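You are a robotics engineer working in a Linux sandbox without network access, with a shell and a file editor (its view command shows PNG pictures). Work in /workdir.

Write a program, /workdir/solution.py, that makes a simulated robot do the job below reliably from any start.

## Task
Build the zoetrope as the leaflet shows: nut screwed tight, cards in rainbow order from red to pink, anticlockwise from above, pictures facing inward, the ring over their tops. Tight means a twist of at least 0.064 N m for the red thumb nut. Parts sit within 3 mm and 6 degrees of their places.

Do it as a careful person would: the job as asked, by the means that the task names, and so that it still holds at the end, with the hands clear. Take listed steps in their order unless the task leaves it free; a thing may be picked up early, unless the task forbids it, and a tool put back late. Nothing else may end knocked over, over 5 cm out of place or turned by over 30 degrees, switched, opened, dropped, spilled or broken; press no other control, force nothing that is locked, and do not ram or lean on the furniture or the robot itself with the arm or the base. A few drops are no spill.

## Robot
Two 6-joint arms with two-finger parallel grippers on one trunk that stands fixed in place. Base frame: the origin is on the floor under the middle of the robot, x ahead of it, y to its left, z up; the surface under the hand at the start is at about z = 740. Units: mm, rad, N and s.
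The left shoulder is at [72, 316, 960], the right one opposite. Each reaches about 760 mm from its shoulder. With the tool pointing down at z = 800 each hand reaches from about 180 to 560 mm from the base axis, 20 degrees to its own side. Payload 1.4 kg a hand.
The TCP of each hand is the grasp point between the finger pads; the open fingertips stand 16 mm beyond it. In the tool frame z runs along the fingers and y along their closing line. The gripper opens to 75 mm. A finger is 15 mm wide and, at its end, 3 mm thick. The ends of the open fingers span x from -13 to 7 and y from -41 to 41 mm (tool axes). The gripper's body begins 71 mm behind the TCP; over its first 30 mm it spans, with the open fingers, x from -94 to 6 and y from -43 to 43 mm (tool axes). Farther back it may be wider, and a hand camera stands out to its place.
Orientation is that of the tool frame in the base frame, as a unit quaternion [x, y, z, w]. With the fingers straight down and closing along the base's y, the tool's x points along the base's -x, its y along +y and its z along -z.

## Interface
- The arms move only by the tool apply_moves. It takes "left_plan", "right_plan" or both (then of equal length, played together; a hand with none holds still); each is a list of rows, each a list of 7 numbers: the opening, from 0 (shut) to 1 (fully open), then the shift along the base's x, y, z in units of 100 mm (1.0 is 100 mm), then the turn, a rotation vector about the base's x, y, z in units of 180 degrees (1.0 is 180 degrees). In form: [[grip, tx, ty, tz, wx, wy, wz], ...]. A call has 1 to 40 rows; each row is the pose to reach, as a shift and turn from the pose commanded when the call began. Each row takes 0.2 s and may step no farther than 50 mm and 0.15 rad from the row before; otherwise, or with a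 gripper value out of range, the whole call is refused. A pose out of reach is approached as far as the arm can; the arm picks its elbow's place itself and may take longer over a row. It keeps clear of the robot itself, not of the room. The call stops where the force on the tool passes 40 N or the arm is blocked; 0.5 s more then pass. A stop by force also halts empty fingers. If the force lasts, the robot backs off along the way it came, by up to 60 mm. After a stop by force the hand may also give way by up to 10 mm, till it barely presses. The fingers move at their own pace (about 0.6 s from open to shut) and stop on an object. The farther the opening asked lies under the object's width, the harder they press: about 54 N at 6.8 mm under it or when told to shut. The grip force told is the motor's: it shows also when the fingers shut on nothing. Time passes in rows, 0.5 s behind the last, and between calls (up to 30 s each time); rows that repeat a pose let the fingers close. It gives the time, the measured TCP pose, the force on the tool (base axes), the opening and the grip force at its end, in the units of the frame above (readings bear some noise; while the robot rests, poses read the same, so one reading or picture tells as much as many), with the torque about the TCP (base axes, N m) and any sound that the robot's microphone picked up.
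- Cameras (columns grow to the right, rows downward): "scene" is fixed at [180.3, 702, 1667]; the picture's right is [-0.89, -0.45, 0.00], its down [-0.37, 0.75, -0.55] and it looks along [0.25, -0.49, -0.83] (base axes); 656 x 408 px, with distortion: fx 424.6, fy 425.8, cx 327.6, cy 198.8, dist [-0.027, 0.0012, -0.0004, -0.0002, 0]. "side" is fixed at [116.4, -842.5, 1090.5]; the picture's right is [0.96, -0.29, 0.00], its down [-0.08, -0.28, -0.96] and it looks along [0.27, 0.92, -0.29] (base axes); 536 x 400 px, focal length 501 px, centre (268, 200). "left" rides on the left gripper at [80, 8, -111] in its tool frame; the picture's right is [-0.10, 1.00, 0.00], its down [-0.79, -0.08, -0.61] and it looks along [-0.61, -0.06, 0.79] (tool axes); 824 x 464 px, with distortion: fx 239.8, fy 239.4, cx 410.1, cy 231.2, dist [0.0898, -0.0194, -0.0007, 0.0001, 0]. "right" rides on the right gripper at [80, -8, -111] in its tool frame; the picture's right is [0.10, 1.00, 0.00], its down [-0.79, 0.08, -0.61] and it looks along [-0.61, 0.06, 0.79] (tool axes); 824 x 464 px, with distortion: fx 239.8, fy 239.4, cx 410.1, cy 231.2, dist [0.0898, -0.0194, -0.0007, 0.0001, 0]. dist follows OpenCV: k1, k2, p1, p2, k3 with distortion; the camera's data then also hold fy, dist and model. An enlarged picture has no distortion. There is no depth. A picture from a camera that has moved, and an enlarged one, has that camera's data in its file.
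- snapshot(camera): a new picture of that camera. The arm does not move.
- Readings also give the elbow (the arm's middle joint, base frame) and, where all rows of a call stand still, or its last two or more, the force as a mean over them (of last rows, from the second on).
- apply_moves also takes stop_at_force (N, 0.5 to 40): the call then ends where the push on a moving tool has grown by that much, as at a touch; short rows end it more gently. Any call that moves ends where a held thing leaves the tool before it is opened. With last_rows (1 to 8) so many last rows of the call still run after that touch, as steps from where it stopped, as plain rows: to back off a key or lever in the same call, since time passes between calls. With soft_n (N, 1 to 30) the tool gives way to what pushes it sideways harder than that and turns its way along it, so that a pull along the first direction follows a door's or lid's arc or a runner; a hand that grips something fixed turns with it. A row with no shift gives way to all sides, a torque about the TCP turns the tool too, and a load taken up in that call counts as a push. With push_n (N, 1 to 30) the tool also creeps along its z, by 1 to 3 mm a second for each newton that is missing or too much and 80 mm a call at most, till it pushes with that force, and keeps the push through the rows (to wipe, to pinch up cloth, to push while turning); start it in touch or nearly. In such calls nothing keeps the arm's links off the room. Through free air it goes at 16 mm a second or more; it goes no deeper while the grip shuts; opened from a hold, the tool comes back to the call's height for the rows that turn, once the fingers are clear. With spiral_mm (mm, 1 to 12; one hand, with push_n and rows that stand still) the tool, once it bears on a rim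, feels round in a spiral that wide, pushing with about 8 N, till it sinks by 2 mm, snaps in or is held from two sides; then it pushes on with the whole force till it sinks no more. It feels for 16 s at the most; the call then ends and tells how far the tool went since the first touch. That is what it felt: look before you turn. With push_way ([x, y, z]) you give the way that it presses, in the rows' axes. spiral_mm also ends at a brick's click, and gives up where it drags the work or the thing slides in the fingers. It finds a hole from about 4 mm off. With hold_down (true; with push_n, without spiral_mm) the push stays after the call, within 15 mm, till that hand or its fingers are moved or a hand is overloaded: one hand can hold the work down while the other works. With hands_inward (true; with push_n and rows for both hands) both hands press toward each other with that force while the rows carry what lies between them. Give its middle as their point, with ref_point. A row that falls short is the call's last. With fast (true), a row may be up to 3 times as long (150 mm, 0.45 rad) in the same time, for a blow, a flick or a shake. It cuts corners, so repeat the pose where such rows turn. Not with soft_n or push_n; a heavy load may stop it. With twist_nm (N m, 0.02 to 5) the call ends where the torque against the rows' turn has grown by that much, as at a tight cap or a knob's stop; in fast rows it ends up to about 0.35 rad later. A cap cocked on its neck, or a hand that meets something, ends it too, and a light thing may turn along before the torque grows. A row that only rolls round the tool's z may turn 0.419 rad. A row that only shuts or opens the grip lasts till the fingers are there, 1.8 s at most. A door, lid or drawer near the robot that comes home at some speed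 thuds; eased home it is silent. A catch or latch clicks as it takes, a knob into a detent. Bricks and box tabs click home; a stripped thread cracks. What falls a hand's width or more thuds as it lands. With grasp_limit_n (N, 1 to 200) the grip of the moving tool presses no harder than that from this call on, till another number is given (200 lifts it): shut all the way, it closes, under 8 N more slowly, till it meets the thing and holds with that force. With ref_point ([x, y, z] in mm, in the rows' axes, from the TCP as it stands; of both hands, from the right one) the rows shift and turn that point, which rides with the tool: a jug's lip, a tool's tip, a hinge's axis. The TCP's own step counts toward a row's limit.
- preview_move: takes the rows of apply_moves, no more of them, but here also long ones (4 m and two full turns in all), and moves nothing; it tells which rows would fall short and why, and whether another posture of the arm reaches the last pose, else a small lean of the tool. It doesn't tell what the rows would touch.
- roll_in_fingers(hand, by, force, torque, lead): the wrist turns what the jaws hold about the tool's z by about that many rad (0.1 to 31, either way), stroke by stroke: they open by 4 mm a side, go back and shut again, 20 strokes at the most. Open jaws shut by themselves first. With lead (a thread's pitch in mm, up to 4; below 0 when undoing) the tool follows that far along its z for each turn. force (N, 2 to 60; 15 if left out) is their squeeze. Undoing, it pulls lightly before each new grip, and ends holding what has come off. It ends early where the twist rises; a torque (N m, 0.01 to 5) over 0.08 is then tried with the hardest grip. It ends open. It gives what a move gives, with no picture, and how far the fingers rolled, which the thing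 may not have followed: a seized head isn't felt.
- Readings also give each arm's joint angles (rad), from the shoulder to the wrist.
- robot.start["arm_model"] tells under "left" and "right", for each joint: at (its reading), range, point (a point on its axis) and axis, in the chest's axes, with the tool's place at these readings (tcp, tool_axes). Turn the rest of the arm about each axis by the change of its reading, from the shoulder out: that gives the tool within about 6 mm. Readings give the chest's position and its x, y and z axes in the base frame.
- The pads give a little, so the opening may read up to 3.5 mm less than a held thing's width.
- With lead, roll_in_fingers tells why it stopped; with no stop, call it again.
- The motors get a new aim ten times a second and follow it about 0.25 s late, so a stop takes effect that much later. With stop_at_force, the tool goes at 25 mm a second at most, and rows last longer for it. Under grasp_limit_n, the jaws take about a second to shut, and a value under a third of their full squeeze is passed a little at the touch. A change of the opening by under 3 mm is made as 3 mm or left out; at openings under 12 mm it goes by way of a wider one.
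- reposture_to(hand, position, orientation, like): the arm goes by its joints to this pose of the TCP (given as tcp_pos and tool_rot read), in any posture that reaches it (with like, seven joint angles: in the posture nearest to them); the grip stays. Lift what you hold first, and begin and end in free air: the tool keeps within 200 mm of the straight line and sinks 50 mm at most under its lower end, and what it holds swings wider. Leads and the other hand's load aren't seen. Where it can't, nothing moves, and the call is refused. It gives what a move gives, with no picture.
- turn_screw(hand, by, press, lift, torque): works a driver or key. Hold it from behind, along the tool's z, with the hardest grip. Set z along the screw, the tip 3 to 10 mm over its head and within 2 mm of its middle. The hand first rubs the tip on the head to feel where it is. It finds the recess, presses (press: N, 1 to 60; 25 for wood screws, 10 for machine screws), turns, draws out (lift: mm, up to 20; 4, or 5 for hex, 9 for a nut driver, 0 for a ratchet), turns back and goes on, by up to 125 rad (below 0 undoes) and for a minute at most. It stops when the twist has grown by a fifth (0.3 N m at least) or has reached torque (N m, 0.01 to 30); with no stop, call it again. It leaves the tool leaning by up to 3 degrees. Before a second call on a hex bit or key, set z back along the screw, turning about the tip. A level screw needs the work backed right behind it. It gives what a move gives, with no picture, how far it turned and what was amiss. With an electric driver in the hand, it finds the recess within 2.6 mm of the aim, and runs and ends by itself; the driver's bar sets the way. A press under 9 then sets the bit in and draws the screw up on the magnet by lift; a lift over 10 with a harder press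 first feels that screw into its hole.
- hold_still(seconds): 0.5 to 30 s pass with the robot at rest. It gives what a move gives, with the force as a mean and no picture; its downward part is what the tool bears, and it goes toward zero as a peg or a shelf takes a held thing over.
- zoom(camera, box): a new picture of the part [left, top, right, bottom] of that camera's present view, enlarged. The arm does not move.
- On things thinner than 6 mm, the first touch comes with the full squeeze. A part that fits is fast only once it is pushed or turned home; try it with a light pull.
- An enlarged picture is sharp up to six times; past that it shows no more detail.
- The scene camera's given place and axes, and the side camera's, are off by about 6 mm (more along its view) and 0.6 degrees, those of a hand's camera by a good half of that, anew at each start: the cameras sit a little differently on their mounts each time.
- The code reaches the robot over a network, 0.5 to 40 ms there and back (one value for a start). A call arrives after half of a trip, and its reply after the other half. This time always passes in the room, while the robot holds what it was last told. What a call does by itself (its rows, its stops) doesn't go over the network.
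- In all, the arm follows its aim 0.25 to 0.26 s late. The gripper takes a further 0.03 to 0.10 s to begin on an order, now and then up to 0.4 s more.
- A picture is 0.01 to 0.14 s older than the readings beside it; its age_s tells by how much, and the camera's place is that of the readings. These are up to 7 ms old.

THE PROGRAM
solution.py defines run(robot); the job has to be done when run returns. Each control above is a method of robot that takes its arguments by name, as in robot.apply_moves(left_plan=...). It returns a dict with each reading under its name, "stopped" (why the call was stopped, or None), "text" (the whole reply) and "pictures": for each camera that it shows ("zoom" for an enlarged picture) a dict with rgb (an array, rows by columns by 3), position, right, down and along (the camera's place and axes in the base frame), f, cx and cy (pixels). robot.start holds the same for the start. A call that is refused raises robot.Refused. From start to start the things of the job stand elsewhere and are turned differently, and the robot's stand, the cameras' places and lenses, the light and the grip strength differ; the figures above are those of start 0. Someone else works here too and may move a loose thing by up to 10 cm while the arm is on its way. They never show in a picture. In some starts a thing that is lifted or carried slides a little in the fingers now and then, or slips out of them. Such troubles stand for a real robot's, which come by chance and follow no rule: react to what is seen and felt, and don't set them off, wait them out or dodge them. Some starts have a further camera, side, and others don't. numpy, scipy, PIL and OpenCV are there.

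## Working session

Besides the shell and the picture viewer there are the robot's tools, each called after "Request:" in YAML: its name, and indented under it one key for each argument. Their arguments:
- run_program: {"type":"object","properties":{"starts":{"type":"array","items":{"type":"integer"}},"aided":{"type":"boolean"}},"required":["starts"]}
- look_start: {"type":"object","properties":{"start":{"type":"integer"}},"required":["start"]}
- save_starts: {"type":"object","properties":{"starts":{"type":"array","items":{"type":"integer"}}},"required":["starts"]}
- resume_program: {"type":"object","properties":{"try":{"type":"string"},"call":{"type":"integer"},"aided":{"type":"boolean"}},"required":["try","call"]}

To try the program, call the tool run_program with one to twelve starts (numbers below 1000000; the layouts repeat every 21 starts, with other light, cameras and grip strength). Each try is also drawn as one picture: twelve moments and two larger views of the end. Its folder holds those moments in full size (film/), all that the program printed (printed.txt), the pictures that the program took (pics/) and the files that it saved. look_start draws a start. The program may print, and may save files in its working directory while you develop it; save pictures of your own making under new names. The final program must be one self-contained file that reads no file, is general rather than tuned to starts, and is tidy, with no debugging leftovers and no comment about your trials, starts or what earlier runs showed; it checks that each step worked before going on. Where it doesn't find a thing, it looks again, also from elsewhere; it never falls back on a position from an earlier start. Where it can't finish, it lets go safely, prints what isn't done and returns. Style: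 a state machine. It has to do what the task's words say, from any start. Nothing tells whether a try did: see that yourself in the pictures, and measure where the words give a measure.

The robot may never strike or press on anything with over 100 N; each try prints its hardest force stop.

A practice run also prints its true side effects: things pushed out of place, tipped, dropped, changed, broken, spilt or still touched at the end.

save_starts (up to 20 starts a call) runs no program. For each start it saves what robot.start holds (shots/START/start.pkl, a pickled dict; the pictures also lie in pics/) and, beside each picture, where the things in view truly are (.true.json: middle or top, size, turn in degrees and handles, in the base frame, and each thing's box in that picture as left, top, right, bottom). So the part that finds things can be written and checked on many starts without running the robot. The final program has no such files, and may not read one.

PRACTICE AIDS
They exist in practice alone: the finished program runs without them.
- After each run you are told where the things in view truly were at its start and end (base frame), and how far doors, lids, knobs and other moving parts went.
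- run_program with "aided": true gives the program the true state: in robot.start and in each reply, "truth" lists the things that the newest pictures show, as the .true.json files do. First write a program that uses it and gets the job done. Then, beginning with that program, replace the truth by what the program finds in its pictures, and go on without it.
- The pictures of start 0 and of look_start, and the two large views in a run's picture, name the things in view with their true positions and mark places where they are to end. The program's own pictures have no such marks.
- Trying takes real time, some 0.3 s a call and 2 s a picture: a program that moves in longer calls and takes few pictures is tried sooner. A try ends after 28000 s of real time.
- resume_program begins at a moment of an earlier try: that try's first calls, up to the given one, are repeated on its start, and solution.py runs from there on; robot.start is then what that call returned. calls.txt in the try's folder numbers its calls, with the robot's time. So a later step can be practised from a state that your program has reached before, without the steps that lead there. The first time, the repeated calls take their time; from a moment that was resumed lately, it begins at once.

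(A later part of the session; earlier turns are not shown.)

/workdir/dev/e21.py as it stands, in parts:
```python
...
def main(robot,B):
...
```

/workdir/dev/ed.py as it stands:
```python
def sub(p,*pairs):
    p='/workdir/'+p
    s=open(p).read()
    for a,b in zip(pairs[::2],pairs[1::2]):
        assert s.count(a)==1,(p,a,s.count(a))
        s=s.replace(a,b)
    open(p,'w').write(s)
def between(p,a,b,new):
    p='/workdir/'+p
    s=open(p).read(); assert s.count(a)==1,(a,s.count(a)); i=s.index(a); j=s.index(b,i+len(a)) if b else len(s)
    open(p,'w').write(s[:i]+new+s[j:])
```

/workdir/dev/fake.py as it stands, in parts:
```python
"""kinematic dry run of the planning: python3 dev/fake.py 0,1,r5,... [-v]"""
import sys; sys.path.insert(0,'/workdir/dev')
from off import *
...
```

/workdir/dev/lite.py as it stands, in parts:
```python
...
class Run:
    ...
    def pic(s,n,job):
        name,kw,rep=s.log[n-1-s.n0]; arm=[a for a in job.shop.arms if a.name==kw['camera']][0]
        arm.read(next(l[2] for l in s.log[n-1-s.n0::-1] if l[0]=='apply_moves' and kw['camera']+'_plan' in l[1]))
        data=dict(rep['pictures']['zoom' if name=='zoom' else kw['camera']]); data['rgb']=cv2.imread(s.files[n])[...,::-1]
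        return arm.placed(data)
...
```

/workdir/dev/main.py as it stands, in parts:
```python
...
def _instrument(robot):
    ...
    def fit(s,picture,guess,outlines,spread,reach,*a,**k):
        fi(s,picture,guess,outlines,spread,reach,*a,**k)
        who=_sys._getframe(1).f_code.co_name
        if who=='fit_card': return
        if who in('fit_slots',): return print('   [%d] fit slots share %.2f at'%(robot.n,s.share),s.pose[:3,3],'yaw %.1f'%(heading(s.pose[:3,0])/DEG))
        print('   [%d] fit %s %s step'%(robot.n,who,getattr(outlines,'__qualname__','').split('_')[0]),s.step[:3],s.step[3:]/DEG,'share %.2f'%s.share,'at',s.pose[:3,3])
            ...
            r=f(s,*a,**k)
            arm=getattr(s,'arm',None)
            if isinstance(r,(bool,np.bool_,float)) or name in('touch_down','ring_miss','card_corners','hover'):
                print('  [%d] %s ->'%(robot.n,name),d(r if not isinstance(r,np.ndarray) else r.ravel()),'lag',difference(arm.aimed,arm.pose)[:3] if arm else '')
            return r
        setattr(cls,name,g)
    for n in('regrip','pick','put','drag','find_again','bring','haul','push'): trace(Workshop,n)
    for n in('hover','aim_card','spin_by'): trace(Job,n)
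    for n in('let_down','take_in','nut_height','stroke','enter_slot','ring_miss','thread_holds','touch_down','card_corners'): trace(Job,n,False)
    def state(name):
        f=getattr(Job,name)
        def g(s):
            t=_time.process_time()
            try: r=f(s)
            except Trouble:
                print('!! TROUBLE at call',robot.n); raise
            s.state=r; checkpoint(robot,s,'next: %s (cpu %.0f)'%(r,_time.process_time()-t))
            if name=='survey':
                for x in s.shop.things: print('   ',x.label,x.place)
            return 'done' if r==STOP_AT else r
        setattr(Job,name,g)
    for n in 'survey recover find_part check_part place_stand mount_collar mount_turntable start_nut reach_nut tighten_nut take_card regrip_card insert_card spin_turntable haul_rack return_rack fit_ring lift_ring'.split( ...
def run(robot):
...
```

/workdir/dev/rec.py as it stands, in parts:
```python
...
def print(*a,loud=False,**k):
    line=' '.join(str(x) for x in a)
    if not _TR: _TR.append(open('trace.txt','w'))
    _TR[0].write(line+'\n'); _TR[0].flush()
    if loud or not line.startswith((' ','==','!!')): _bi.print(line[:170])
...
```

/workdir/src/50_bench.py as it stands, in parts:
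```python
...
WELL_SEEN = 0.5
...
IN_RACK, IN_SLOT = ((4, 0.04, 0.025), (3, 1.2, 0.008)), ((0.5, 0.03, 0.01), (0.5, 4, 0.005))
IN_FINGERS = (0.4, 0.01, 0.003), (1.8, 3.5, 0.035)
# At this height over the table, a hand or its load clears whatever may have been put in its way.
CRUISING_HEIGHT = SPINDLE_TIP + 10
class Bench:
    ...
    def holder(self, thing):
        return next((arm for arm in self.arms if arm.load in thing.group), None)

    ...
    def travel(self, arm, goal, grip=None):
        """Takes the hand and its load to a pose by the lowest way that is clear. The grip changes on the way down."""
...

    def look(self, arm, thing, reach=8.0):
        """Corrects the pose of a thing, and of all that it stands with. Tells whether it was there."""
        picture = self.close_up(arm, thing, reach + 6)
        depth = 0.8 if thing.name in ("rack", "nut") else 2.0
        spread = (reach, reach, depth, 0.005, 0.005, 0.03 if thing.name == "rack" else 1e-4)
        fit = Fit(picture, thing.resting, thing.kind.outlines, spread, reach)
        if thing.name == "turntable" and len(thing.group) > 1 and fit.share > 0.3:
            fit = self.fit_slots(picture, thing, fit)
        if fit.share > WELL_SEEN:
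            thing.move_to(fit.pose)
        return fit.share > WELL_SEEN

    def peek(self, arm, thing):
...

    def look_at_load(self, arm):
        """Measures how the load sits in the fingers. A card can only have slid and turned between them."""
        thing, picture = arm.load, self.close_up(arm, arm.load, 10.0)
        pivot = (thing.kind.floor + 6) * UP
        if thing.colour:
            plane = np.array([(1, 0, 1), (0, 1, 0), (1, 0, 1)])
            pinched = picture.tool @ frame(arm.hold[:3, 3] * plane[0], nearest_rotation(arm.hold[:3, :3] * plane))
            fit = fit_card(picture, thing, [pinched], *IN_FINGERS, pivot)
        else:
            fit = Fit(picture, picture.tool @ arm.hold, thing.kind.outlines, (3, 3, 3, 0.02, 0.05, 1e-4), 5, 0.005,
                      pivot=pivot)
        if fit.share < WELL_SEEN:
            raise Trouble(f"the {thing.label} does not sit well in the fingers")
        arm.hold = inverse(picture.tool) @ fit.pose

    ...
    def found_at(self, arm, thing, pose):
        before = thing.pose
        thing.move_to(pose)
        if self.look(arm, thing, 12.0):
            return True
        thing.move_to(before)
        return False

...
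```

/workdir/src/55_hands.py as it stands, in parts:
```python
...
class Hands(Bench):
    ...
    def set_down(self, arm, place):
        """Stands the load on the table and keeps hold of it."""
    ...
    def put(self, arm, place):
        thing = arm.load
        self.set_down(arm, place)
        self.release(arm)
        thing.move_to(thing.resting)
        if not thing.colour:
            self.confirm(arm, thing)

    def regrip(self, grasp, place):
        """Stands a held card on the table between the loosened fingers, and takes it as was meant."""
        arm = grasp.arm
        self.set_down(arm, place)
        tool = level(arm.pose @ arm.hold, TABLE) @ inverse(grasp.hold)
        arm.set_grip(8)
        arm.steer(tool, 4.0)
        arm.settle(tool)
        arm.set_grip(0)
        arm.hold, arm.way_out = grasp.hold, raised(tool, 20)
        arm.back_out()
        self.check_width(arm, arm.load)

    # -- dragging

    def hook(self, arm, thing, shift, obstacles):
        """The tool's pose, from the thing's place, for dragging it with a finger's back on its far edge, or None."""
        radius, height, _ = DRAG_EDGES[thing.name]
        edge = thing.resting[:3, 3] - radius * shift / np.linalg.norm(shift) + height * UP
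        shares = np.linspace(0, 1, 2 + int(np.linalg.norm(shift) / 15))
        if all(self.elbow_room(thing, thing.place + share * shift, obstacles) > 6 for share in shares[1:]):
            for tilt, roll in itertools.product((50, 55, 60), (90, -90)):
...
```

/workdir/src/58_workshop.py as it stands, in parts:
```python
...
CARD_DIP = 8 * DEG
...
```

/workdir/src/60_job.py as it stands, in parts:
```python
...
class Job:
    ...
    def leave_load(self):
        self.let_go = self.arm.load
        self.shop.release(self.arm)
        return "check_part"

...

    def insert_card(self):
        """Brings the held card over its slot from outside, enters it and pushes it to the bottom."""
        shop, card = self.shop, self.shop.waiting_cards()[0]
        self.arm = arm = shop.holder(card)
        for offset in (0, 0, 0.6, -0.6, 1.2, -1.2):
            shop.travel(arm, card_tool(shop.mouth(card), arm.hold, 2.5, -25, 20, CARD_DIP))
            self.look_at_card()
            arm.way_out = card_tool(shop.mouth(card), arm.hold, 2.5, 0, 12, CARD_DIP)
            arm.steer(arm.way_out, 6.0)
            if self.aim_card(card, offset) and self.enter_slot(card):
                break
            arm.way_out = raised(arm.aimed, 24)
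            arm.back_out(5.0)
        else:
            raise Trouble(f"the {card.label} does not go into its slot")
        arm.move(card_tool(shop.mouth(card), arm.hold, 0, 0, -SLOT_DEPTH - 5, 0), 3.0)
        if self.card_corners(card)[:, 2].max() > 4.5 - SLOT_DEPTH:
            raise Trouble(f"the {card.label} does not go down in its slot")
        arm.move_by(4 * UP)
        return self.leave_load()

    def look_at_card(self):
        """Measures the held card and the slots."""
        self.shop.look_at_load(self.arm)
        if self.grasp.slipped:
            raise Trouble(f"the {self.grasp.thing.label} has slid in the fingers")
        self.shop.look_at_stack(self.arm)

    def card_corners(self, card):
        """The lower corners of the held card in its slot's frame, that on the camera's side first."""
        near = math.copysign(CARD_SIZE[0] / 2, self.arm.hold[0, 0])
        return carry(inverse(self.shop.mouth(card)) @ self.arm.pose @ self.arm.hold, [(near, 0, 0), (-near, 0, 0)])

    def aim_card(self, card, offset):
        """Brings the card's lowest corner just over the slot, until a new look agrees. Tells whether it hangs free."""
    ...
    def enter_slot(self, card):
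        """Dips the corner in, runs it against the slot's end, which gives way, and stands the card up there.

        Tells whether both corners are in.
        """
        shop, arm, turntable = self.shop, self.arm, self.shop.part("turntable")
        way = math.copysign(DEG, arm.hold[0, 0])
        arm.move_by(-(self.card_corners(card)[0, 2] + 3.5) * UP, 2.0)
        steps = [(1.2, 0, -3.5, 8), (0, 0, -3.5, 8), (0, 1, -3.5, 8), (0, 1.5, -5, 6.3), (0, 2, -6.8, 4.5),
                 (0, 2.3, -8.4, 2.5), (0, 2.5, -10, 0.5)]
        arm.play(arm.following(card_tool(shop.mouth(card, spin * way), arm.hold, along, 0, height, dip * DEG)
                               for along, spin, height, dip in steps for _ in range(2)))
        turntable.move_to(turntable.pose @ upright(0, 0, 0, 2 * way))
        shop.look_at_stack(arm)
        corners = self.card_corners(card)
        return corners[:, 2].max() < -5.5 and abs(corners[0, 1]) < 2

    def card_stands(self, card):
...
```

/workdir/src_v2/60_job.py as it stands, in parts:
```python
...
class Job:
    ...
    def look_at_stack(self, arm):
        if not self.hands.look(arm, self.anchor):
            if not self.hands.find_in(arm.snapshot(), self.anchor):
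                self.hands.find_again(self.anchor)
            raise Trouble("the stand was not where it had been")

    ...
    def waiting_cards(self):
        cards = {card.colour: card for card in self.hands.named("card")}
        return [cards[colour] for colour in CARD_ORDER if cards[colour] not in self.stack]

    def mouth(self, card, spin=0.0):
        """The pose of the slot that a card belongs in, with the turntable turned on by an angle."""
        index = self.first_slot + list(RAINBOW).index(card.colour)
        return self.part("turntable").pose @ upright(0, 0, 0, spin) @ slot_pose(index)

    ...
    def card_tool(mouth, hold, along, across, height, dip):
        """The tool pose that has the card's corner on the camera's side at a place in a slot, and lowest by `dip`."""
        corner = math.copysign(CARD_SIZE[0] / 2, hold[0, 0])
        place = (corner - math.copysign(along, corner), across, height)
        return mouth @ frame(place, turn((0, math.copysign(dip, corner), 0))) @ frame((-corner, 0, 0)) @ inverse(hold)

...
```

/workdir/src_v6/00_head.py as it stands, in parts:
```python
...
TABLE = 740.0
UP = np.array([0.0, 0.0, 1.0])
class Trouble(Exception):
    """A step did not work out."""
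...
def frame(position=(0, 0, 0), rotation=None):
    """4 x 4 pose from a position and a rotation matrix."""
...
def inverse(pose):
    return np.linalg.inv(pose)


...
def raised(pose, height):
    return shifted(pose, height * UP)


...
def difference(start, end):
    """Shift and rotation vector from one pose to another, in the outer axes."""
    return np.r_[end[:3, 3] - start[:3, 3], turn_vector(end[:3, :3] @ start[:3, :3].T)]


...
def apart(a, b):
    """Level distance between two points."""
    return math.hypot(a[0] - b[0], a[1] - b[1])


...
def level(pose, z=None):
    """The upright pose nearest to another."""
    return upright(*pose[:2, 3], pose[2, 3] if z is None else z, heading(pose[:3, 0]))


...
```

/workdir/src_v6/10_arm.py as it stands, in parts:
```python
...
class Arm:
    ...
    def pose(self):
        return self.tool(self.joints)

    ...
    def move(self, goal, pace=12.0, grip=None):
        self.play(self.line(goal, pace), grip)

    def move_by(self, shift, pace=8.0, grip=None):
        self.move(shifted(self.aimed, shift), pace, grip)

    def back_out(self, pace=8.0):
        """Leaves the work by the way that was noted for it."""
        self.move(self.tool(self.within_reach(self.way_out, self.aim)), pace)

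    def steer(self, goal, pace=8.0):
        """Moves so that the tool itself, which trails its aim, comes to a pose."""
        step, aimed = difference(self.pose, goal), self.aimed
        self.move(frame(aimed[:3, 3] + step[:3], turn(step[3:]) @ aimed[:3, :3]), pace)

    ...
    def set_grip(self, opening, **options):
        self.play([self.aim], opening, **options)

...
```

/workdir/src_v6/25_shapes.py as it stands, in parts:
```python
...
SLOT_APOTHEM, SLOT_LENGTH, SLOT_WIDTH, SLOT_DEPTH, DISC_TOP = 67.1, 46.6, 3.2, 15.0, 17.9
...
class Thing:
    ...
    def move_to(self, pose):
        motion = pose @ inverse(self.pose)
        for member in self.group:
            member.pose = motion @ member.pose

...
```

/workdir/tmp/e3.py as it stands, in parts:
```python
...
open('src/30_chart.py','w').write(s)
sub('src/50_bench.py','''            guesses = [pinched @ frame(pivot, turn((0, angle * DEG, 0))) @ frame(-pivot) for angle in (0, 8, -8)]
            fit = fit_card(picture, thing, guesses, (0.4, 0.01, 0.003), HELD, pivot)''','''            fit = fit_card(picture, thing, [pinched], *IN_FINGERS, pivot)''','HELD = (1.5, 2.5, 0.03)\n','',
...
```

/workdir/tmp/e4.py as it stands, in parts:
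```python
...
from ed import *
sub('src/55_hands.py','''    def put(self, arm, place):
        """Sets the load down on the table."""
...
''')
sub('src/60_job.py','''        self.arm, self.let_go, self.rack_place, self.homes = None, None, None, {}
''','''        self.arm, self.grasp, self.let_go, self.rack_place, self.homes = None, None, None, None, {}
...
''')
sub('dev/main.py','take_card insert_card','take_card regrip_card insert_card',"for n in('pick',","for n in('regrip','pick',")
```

```bash
cd /workdir && cat > tmp/e5.py <<'EOF'
import sys; sys.path.insert(0,'/workdir/dev')
from ed import *
between('src/55_hands.py','''        self.set_down(arm, place)
        tool = level(''','''    # -- dragging''','''        self.set_down(arm, place)
        for _ in range(2):
            tool = level(arm.pose @ arm.hold, TABLE) @ inverse(grasp.hold)
            arm.set_grip(8)
            arm.steer(tool, 4.0)
            arm.set_grip(0)
            arm.hold, arm.way_out = grasp.hold, raised(tool, 20)
            self.look_at_load(arm, ON_TABLE)
        arm.back_out()

''')
sub('src/50_bench.py','IN_FINGERS = (0.4, 0.01, 0.003), (1.8, 3.5, 0.035)\n','IN_FINGERS, ON_TABLE = ((0.4, 0.01, 0.003), (1.8, 3.5, 0.035)), ((0.4, 0.01, 0.003), (10, 1.5, 0.01))\n',
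'def look_at_load(self, arm):','def look_at_load(self, arm, looseness=IN_FINGERS):','*IN_FINGERS, pivot)','*looseness, pivot)',
'''    def look(self, arm, thing, reach=8.0):
        """Corrects the pose of a thing, and of all that it stands with. Tells whether it was there."""''',
'''    def look(self, arm, thing, reach=8.0, least=0.38):
        """Corrects the pose of a thing, and of all that it stands with. Tells whether it was there.

        The farther it is from where it was expected, the more of its outline has to be met.
        """''','''        if fit.share > WELL_SEEN:
            thing.move_to(fit.pose)
        return fit.share > WELL_SEEN
''','''        there = fit.share > least + min(0.12, 0.03 * apart(fit.pose[:3, 3], thing.place))
        if there:
            thing.move_to(fit.pose)
        return there
''','''        if self.look(arm, thing, 12.0):
            return True''','''        if self.look(arm, thing, 12.0, WELL_SEEN):
            return True''')
between('src/60_job.py','''    def insert_card(self):''','''    def look_at_card(self):''','''    def insert_card(self):
        """Brings the held card over its slot from outside and enters it."""
        shop, card = self.shop, self.shop.waiting_cards()[0]
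        self.arm = arm = shop.holder(card)
        for offset in (0, 0, 0.6, -0.6, 1.2, -1.2):
            shop.travel(arm, card_tool(shop.mouth(card), arm.hold, 2.5, -25, 20, CARD_DIP))
            self.look_at_card()
            arm.way_out = card_tool(shop.mouth(card), arm.hold, 2.5, 0, 12, CARD_DIP)
            arm.steer(arm.way_out, 6.0)
            if (self.aim_card(card, offset) and self.enter_slot(card)) or not self.lift_card():
                return "seat_card"
        raise Trouble(f"the {card.label} does not go into its slot")

''')
sub('src/60_job.py','''        return corners[:, 2].max() < -5.5 and abs(corners[0, 1]) < 2
''','''        return corners[:, 2].max() < -4.7 and abs(corners[0, 1]) < 2

    def lift_card(self):
        """Lifts the card off its slot. Tells whether it came free: a stack that rises with it is set down again."""
        arm, down = self.arm, self.arm.aimed
        arm.way_out = raised(down, 24)
        arm.back_out(5.0)
        if self.shop.look(arm, self.shop.anchor):
            return True
        arm.move(down, 3.0)
        self.shop.look_at_stack(arm)
        return False

    def seat_card(self):
        """Pushes the entered card to the bottom, with a new grip if it binds, and lets it go in any case."""
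        arm, card = self.arm, self.arm.load
        with contextlib.suppress(Trouble):
            for _ in range(3):
                arm.move(card_tool(self.shop.mouth(card), arm.hold, 0, 0, -SLOT_DEPTH - 5, 0), 3.0)
                down = self.card_corners(card)[:, 2].max() < 4.5 - SLOT_DEPTH
                arm.move_by(4 * UP)
                if down:
                    break
                arm.set_grip(8)
                arm.set_grip(0)
        return self.leave_load()
''')
sub('dev/main.py','take_card regrip_card insert_card','take_card regrip_card seat_card insert_card',"for n in('let_down',","for n in('lift_card','let_down',")
EOF
python3 tmp/e5.py && cat > tmp/h10.py <<'EOF'
import sys; sys.path.insert(0,'/workdir/dev')
from lite import *
R=Run('044_start53'); R.st=Run('042_start53').st
for n in (567,591):
    job=R.job(n); arm=job.shop.arms[0]; p=R.pic(n,job); job.shop.close_up=lambda *a:p; h=arm.hold.copy()
    for k in range(2):
        try: job.shop.look_at_load(arm,ON_TABLE if k==0 else IN_FINGERS); print(n,difference(h@frame(71*UP),arm.hold@frame(71*UP))*[1,1,1,57,57,57])
        except Trouble as t: print(n,t)
EOF
python3 tmp/h10.py; python3 -u dev/fake.py 0,5 -f | cut -c1-200
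```

```text
567 the pink card does not sit well in the fingers
567 the pink card does not sit well in the fingers
591 the pink card does not sit well in the fingers
591 [-8.03  0.68 -0.5   0.18 -5.3   0.07]
0 OK 12s cpu, 241 calls 617s: Lcol>285,40 Lsta>372,88 Lcol Rturt20 Lcol Lnut Lblu Ltea Lgre/3 Lyel Lpurt24 Lpin Lred SPIN 30 Lora Rrin
5 OK 18s cpu, 244 calls 616s: Lsta>372,88 Rcolt20 Rturt20 DRAG collar 30 t50 Lcolt38>585,70 Lcolt30 Lnut Lblu Ltea SPIN 30 Lgret24 Lyel Lpurt12 Lpin Lred Lora Rrin
```

```bash
cd /workdir && wc -l src/*.py && ls runs | tail -5
```

```text
   127 src/00_head.py
   350 src/10_arm.py
   262 src/20_picture.py
   151 src/25_shapes.py
   213 src/30_chart.py
   139 src/40_calibration.py
   272 src/50_bench.py
   306 src/55_hands.py
   257 src/58_workshop.py
   597 src/60_job.py
  2674 total
042_start44
042_start53
042_start59
043_start59
044_start53
```

```bash
cd /workdir && cat src/55_hands.py
```

```text
# ---------------------------------------------------------------- taking, setting down and dragging

ALL_TILTS = (0, 10, 20, 30, 38, 44, 52, 60)
SWIVELS = (0, 20, -20, 40, -40, 60, -60, 80, -80, 100, -100)
# Radius and height of the far edge by which a part is dragged, the part's weight, and the table's friction.
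DRAG_EDGES = {"collar": (10.4, 11.7, 0.4), "nut": (13.0, 13.5, 0.2), "turntable": (15.6, 39.6, 3.5)}
FRICTION = 0.35
# For pushing a rack: the opening, and how far the TCP is from the rack's middle line and over the table.
PUSH_SPAN, PUSH_BEHIND, PUSH_HEIGHT = 66, RACK_SIZE[1] / 2 + 15.5, 22.0


def pinch(point, facing, tilt):
    """The tool pose whose pads close on an upright line, with the fingertips down at a point of it."""
    rotation = tool_axes(facing, tilt)
    middle = rotation @ (PAD_X, 0, TIP - 6)
    lowest = (box_corners((-7.1, 5.5), (0,), (TIP,)) @ rotation.T)[:, 2].min()
    return frame(point - np.array([middle[0], middle[1], lowest]), rotation)


def pinches(arm, thing, pose, tilts):
    """Tool poses that take a thing standing at a pose, the plainest first."""
    point, bearing = carry(pose, thing.kind.floor * UP), arm.bearing(pose[:3, 3])
    if thing.colour:
        return [pinch(point, heading(pose[:3, 0]) + back, tilt * DEG) for tilt in tilts for back in (0, math.pi)]
    options = [(bearing + swivel * DEG, tilt * DEG) for tilt, swivel in
               sorted(itertools.product(tilts, SWIVELS), key=lambda option: option[0] + abs(option[1]) / 5)]
    if thing.name == "ring":
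        return [pinch(carry(upright(*point, facing), (-5.5, side * 69, 0)), facing, tilt)
                for facing, tilt in options for side in (-1, 1)]
    return [pinch(point, facing, tilt) for facing, tilt in options]


def backed(tool, thing):
    """A tool pose round a thing, drawn back along the fingers until they are well over it."""
    return tool @ frame(-max(28.0, thing.kind.height - thing.kind.floor + 16) / -tool[2, 2] * UP)


def span(thing):
    """The opening with which the fingers go round a thing."""
    return thing.kind.width + 18


def grips(arm, thing):
    return max(1.2, thing.kind.width - 5) < arm.opening < thing.kind.width + 3


class Grasp:
    """A way for an arm to take a thing. `hold` is the thing's pose in the tool.

    A card that is too far for an upright hand is tipped toward the arm by `lean`. Beyond
    the play in its slot the rack rocks with it, and the card then sticks in the slot.
    """

    def __init__(self, arm, thing, hold, lean=0.0):
        self.arm, self.thing, self.hold, self.lean = arm, thing, hold, lean
        self.opening = span(thing) + 24 * math.tan(lean)

    def stations(self, pose):
        """The tool's poses over a thing that stands at a pose, round it, shut on it, and lifted with it."""
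        toward, play = np.sign(carry(inverse(pose), self.arm.base)[1]), min(self.lean, RACK_PLAY)
        held = (level(pose) @ tipped((0, toward * RACK_SIZE[1] / 2, -RACK_FLOOR), toward * (play - self.lean))
                @ tipped(7 * UP, -toward * play))
        shut, middle = held @ inverse(self.hold), (self.thing.kind.floor + 10) * UP
        round_it = shifted(shut, carry(pose, middle) - carry(held, middle))
        return backed(round_it, self.thing), round_it, shut, shifted(shut, 25 * held[:3, 2])

    @property
    def slipped(self):
        """Whether the thing has slid or turned far from this hold."""
        step = difference(*(hold @ frame((self.thing.kind.floor + 6) * UP) for hold in (self.hold, self.arm.hold)))
        return np.linalg.norm(step[:3]) > 10 or np.linalg.norm(step[3:]) > 12 * DEG

    def hauling(self, goal):
        """The tool's poses as it draws what the thing stands on to a pose, and takes the lean out on the way."""
        handle, base = self.thing, self.thing.group[0]
        shares = np.linspace(0, 1, 10 + int(apart(base.place, goal[:3, 3]) / 4))
        return [raised(Grasp(self.arm, handle, self.hold, (1 - share) * self.lean).stations(
            blend(base.pose, goal, share) @ inverse(base.pose) @ handle.pose)[2], 2) for share in shares]


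class Hands(Bench):
    """What the hands do with the things."""

    # -- choosing

    def workable(self, arm, poses, opening, obstacles):
        """Whether the hand reaches these poses and is clear of everything. An empty hand plans with more to spare."""
        reach, roll, headroom, gap = (2, 1 * DEG, -3, 1) if arm.load else (9, 6 * DEG, 2, 5)
        solids, joints = hand_solids(round(opening)), None
        if any(self.headroom(solids, pose) < headroom for pose in poses):
            return False
        for pose in poses:
            outward = (pose[:3, 3] - arm.base) * (1, 1, 0) / arm.distance(pose[:3, 3])
            joints = arm.solve(shifted(pose, reach * outward), joints)
            if joints is None or abs(joints[5]) > arm.limits[5, 1] - roll:
                return False
        return all(self.gap(solids, pose, obstacles) > gap for pose in poses)

    def grasps(self, arm, thing, pose, tilts, obstacles, leans=(0,)):
        """The workable ways to take a thing that stands at a pose, each with the least lean that it needs."""
        if arm.distance(pose[:3, 3]) < 740 + thing.kind.inner:
            for tool in pinches(arm, thing, pose, tilts):
                for lean in leans:
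                    grasp = Grasp(arm, thing, inverse(tool) @ pose, lean * DEG)
                    if self.workable(arm, grasp.stations(pose), grasp.opening, obstacles):
                        yield grasp
                        break

    def setting(self, arm, thing, hold, place, lift, obstacles):
        """A pose at a place in which the arm can set a thing down from a height, or None."""
        facing = heading(-inverse(hold)[:3, 0])
        for swivel in SWIVELS:
            pose = upright(*place, arm.bearing(place) + swivel * DEG - facing)
            tool = pose @ inverse(hold)
            if self.workable(arm, (raised(tool, lift), tool), span(thing), obstacles):
                return pose
        return None

    def distinct_grasps(self, arms, thing, pose, tilts, obstacles):
        """Of the grasps that hold a round thing alike, the plainest."""
        for arm in arms:
            known = []
            for grasp in self.grasps(arm, thing, pose, tilts, obstacles):
                key = np.r_[grasp.hold[:3, 2], grasp.hold[1, 3] / 100]
                if all(np.linalg.norm(key - other) > 0.05 for other in known):
                    known.append(key)
                    yield grasp

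    def reaching(self, grasps, place, lift, obstacles):
        """The first of the grasps with which the thing can be set down at a place, or None."""
        return next((grasp for grasp in grasps
                     if self.setting(grasp.arm, grasp.thing, grasp.hold, place, lift, obstacles) is not None), None)

    @staticmethod
    def elbow_room(thing, place, obstacles):
        """How far a round thing at a place is from the obstacles."""
        return np.linalg.norm(obstacles[:, :2] - place[:2], axis=1).min() - thing.kind.outer

    # -- taking and setting down

    def close_on(self, grasp, squeeze=200):
        """Goes to a thing, looks until it is right over it and shuts the fingers on it. Returns the pose that would lift it."""
        arm, thing = grasp.arm, grasp.thing
        self.travel(arm, grasp.stations(thing.pose)[0], grasp.opening + 8)
        for _ in range(3):
            arm.way_out, round_it, shut, lifted = grasp.stations(self.sight(arm, thing))
            miss = apart(arm.pose[:3, 3], arm.way_out[:3, 3])
            arm.grip = grasp.opening + 8 * (miss > 5)
            arm.steer(arm.way_out)
            if miss < 5:
                break
        arm.steer(round_it)
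        if arm.held_up > 6:
            raise Trouble(f"the fingers came down on something at the {thing.label}")
        arm.settle(round_it)
        if math.dist(round_it[:3, 3], shut[:3, 3]) > 1:
            arm.steer(shut, 4.0)
            arm.set_grip(0, grasp_limit_n=15)
        arm.set_grip(0, grasp_limit_n=squeeze)
        self.check_width(arm, thing)
        return lifted

    @staticmethod
    def check_width(arm, thing):
        if not grips(arm, thing):
            raise Trouble(f"the {thing.label} is not between the fingers")

    def pick(self, grasp):
        arm, thing = grasp.arm, grasp.thing
        arm.way_out = self.close_on(grasp)
        thing.leave()
        arm.load, arm.hold = thing, grasp.hold
        if not thing.colour:
            arm.hold = inverse(arm.pose) @ upright(*thing.place, heading(-arm.pose[:3, 0]))
            arm.hold[1, 3] = grasp.hold[1, 3]
        arm.steer(arm.way_out, 4.0)
        self.check_width(arm, thing)
        if not thing.colour:
            self.look_at_load(arm)

    @staticmethod
    def release(arm):
        """Opens the fingers and draws them back."""
        thing, arm.load = arm.load, None
        thing.move_to(level(arm.pose @ arm.hold))
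        arm.way_out = backed(arm.pose, thing)
        arm.set_grip(span(thing) - 4)
        arm.back_out()

    def set_down(self, arm, place):
        """Stands the load on the table and keeps hold of it."""
        thing = arm.load
        pose = self.setting(arm, thing, arm.hold, place, 20, self.obstacles())
        if pose is None:
            raise Trouble(f"the {thing.label} cannot be set down")
        self.travel(arm, raised(pose, 20) @ inverse(arm.hold))
        with contextlib.suppress(Trouble):
            self.look_at_load(arm)
        arm.way_out = arm.aimed
        arm.steer(raised(pose, -2) @ inverse(arm.hold), 5.0)

    def put(self, arm, place):
        thing = arm.load
        self.set_down(arm, place)
        self.release(arm)
        thing.move_to(thing.resting)
        if not thing.colour:
            self.confirm(arm, thing)

    def regrip(self, grasp, place):
        """Stands a held card on the table between the loosened fingers, and takes it as was meant."""
        arm = grasp.arm
        self.set_down(arm, place)
        for _ in range(2):
            tool = level(arm.pose @ arm.hold, TABLE) @ inverse(grasp.hold)
            arm.set_grip(8)
            arm.steer(tool, 4.0)
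            arm.set_grip(0)
            arm.hold, arm.way_out = grasp.hold, raised(tool, 20)
            self.look_at_load(arm, ON_TABLE)
        arm.back_out()

    # -- dragging

    def hook(self, arm, thing, shift, obstacles):
        """The tool's pose, from the thing's place, for dragging it with a finger's back on its far edge, or None."""
        radius, height, _ = DRAG_EDGES[thing.name]
        edge = thing.resting[:3, 3] - radius * shift / np.linalg.norm(shift) + height * UP
        shares = np.linspace(0, 1, 2 + int(np.linalg.norm(shift) / 15))
        if all(self.elbow_room(thing, thing.place + share * shift, obstacles) > 6 for share in shares[1:]):
            for tilt, roll in itertools.product((50, 55, 60), (90, -90)):
                rotation = tool_axes(heading(-shift), tilt * DEG, roll * DEG)
                tool = frame(edge - rotation @ (-3.5, -4.4 * np.sign(rotation[2, 1]), TIP - 9), rotation)
                poses = [shifted(tool, share * shift) for share in shares]
                if self.workable(arm, poses + [raised(poses[0], 22), raised(poses[-1], 22)], 4, obstacles):
                    return shifted(tool, -thing.resting[:3, 3])
        return None

    def drag(self, arm, thing, hook, shift):
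        """Draws a thing over the table toward the arm."""
        self.travel(arm, raised(shifted(hook, thing.place), 22), 0)
        self.confirm(arm, thing)
        tool, arm.way_out = shifted(hook, thing.place), arm.aimed
        arm.steer(raised(tool, 3))
        arm.settle(raised(tool, 1.5))
        path = arm.following(shifted(tool, share * shift) for share in np.linspace(0, 1, 2 + int(np.linalg.norm(shift) / 4)))
        weight, ramp = DRAG_EDGES[thing.name][2], np.linspace(0.25, 1, 4)
        press = 1.5 + 0.6 * weight
        force = FRICTION * (weight + press) * shift / np.linalg.norm(shift) - press * UP
        arm.way_out = raised(shifted(tool, shift), 22)
        arm.play([arm.pressing(path[0], share * force) for share in ramp] + [arm.pressing(j, force) for j in path]
                 + [arm.pressing(path[-1], share * force) for share in ramp[::-1]] + path[-1:])
        arm.back_out()
        thing.move_to(shifted(thing.pose, shift))
        if not self.look(arm, thing, 12.0):
            self.find_again(thing)

    # -- hauling and pushing

    def can_haul(self, grasp, goal, obstacles):
        poses = grasp.hauling(goal)
        return self.workable(grasp.arm, poses[::-4] + [backed(poses[-1], grasp.thing)], span(grasp.thing), obstacles)

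    def haul(self, grasp, goal):
        """Slides a rack or the stand to a pose by something that stands on it."""
        arm, handle = grasp.arm, grasp.thing
        self.close_on(grasp)
        path = arm.following(grasp.hauling(goal))
        try:
            arm.play(path + path[-1:])
        finally:
            handle.move_to(level(arm.pose @ grasp.hold, handle.place[2]))
            arm.way_out = backed(arm.pose, handle)
        arm.set_grip(span(handle))
        arm.back_out()

    @staticmethod
    def push_poses(pose, home, tilt):
        """The tool's poses as its open fingertips come down behind a rack, push it toward a place and leave it."""
        shift = carry(inverse(pose), home) * (0, 1, 0)
        way = np.sign(shift[1])
        touch, back = np.array([0, -way * PUSH_BEHIND, PUSH_HEIGHT]), np.array([0, -way * 8, 0])
        places = [touch + back + 30 * UP, touch + back, touch + shift, touch + shift + back + 30 * UP]
        return [pose @ frame(place, tool_axes(way * math.pi / 2, tilt)) for place in places]

    def push_tilt(self, arm, pose, home, obstacles):
        """The tilt with which the hand can push a rack from a pose toward a place, or None."""
        for tilt in np.array([20, 30, 37, 10]) * DEG:
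            poses = self.push_poses(pose, home, tilt)
            if self.workable(arm, poses + [blend(*poses[1:3], 0.5)], PUSH_SPAN, obstacles):
                return tilt
        return None

    def push(self, arm, rack, home, tilt):
        self.travel(arm, self.push_poses(rack.pose, home, tilt)[0], PUSH_SPAN)
        self.confirm(arm, rack)
        arm.way_out, start, end, clear = self.push_poses(rack.pose, home, tilt)
        arm.steer(arm.way_out)
        arm.steer(start)
        if arm.held_up > 6:
            raise Trouble("the fingers came down on something at the rack")
        arm.move(end, 5.0)
        rack.move_to(shifted(rack.pose, (end - start)[:3, 3] + (clear - end)[:3, 3] * (1, 1, 0)))
        arm.way_out = clear
        arm.back_out()
        self.confirm(arm, rack)
```

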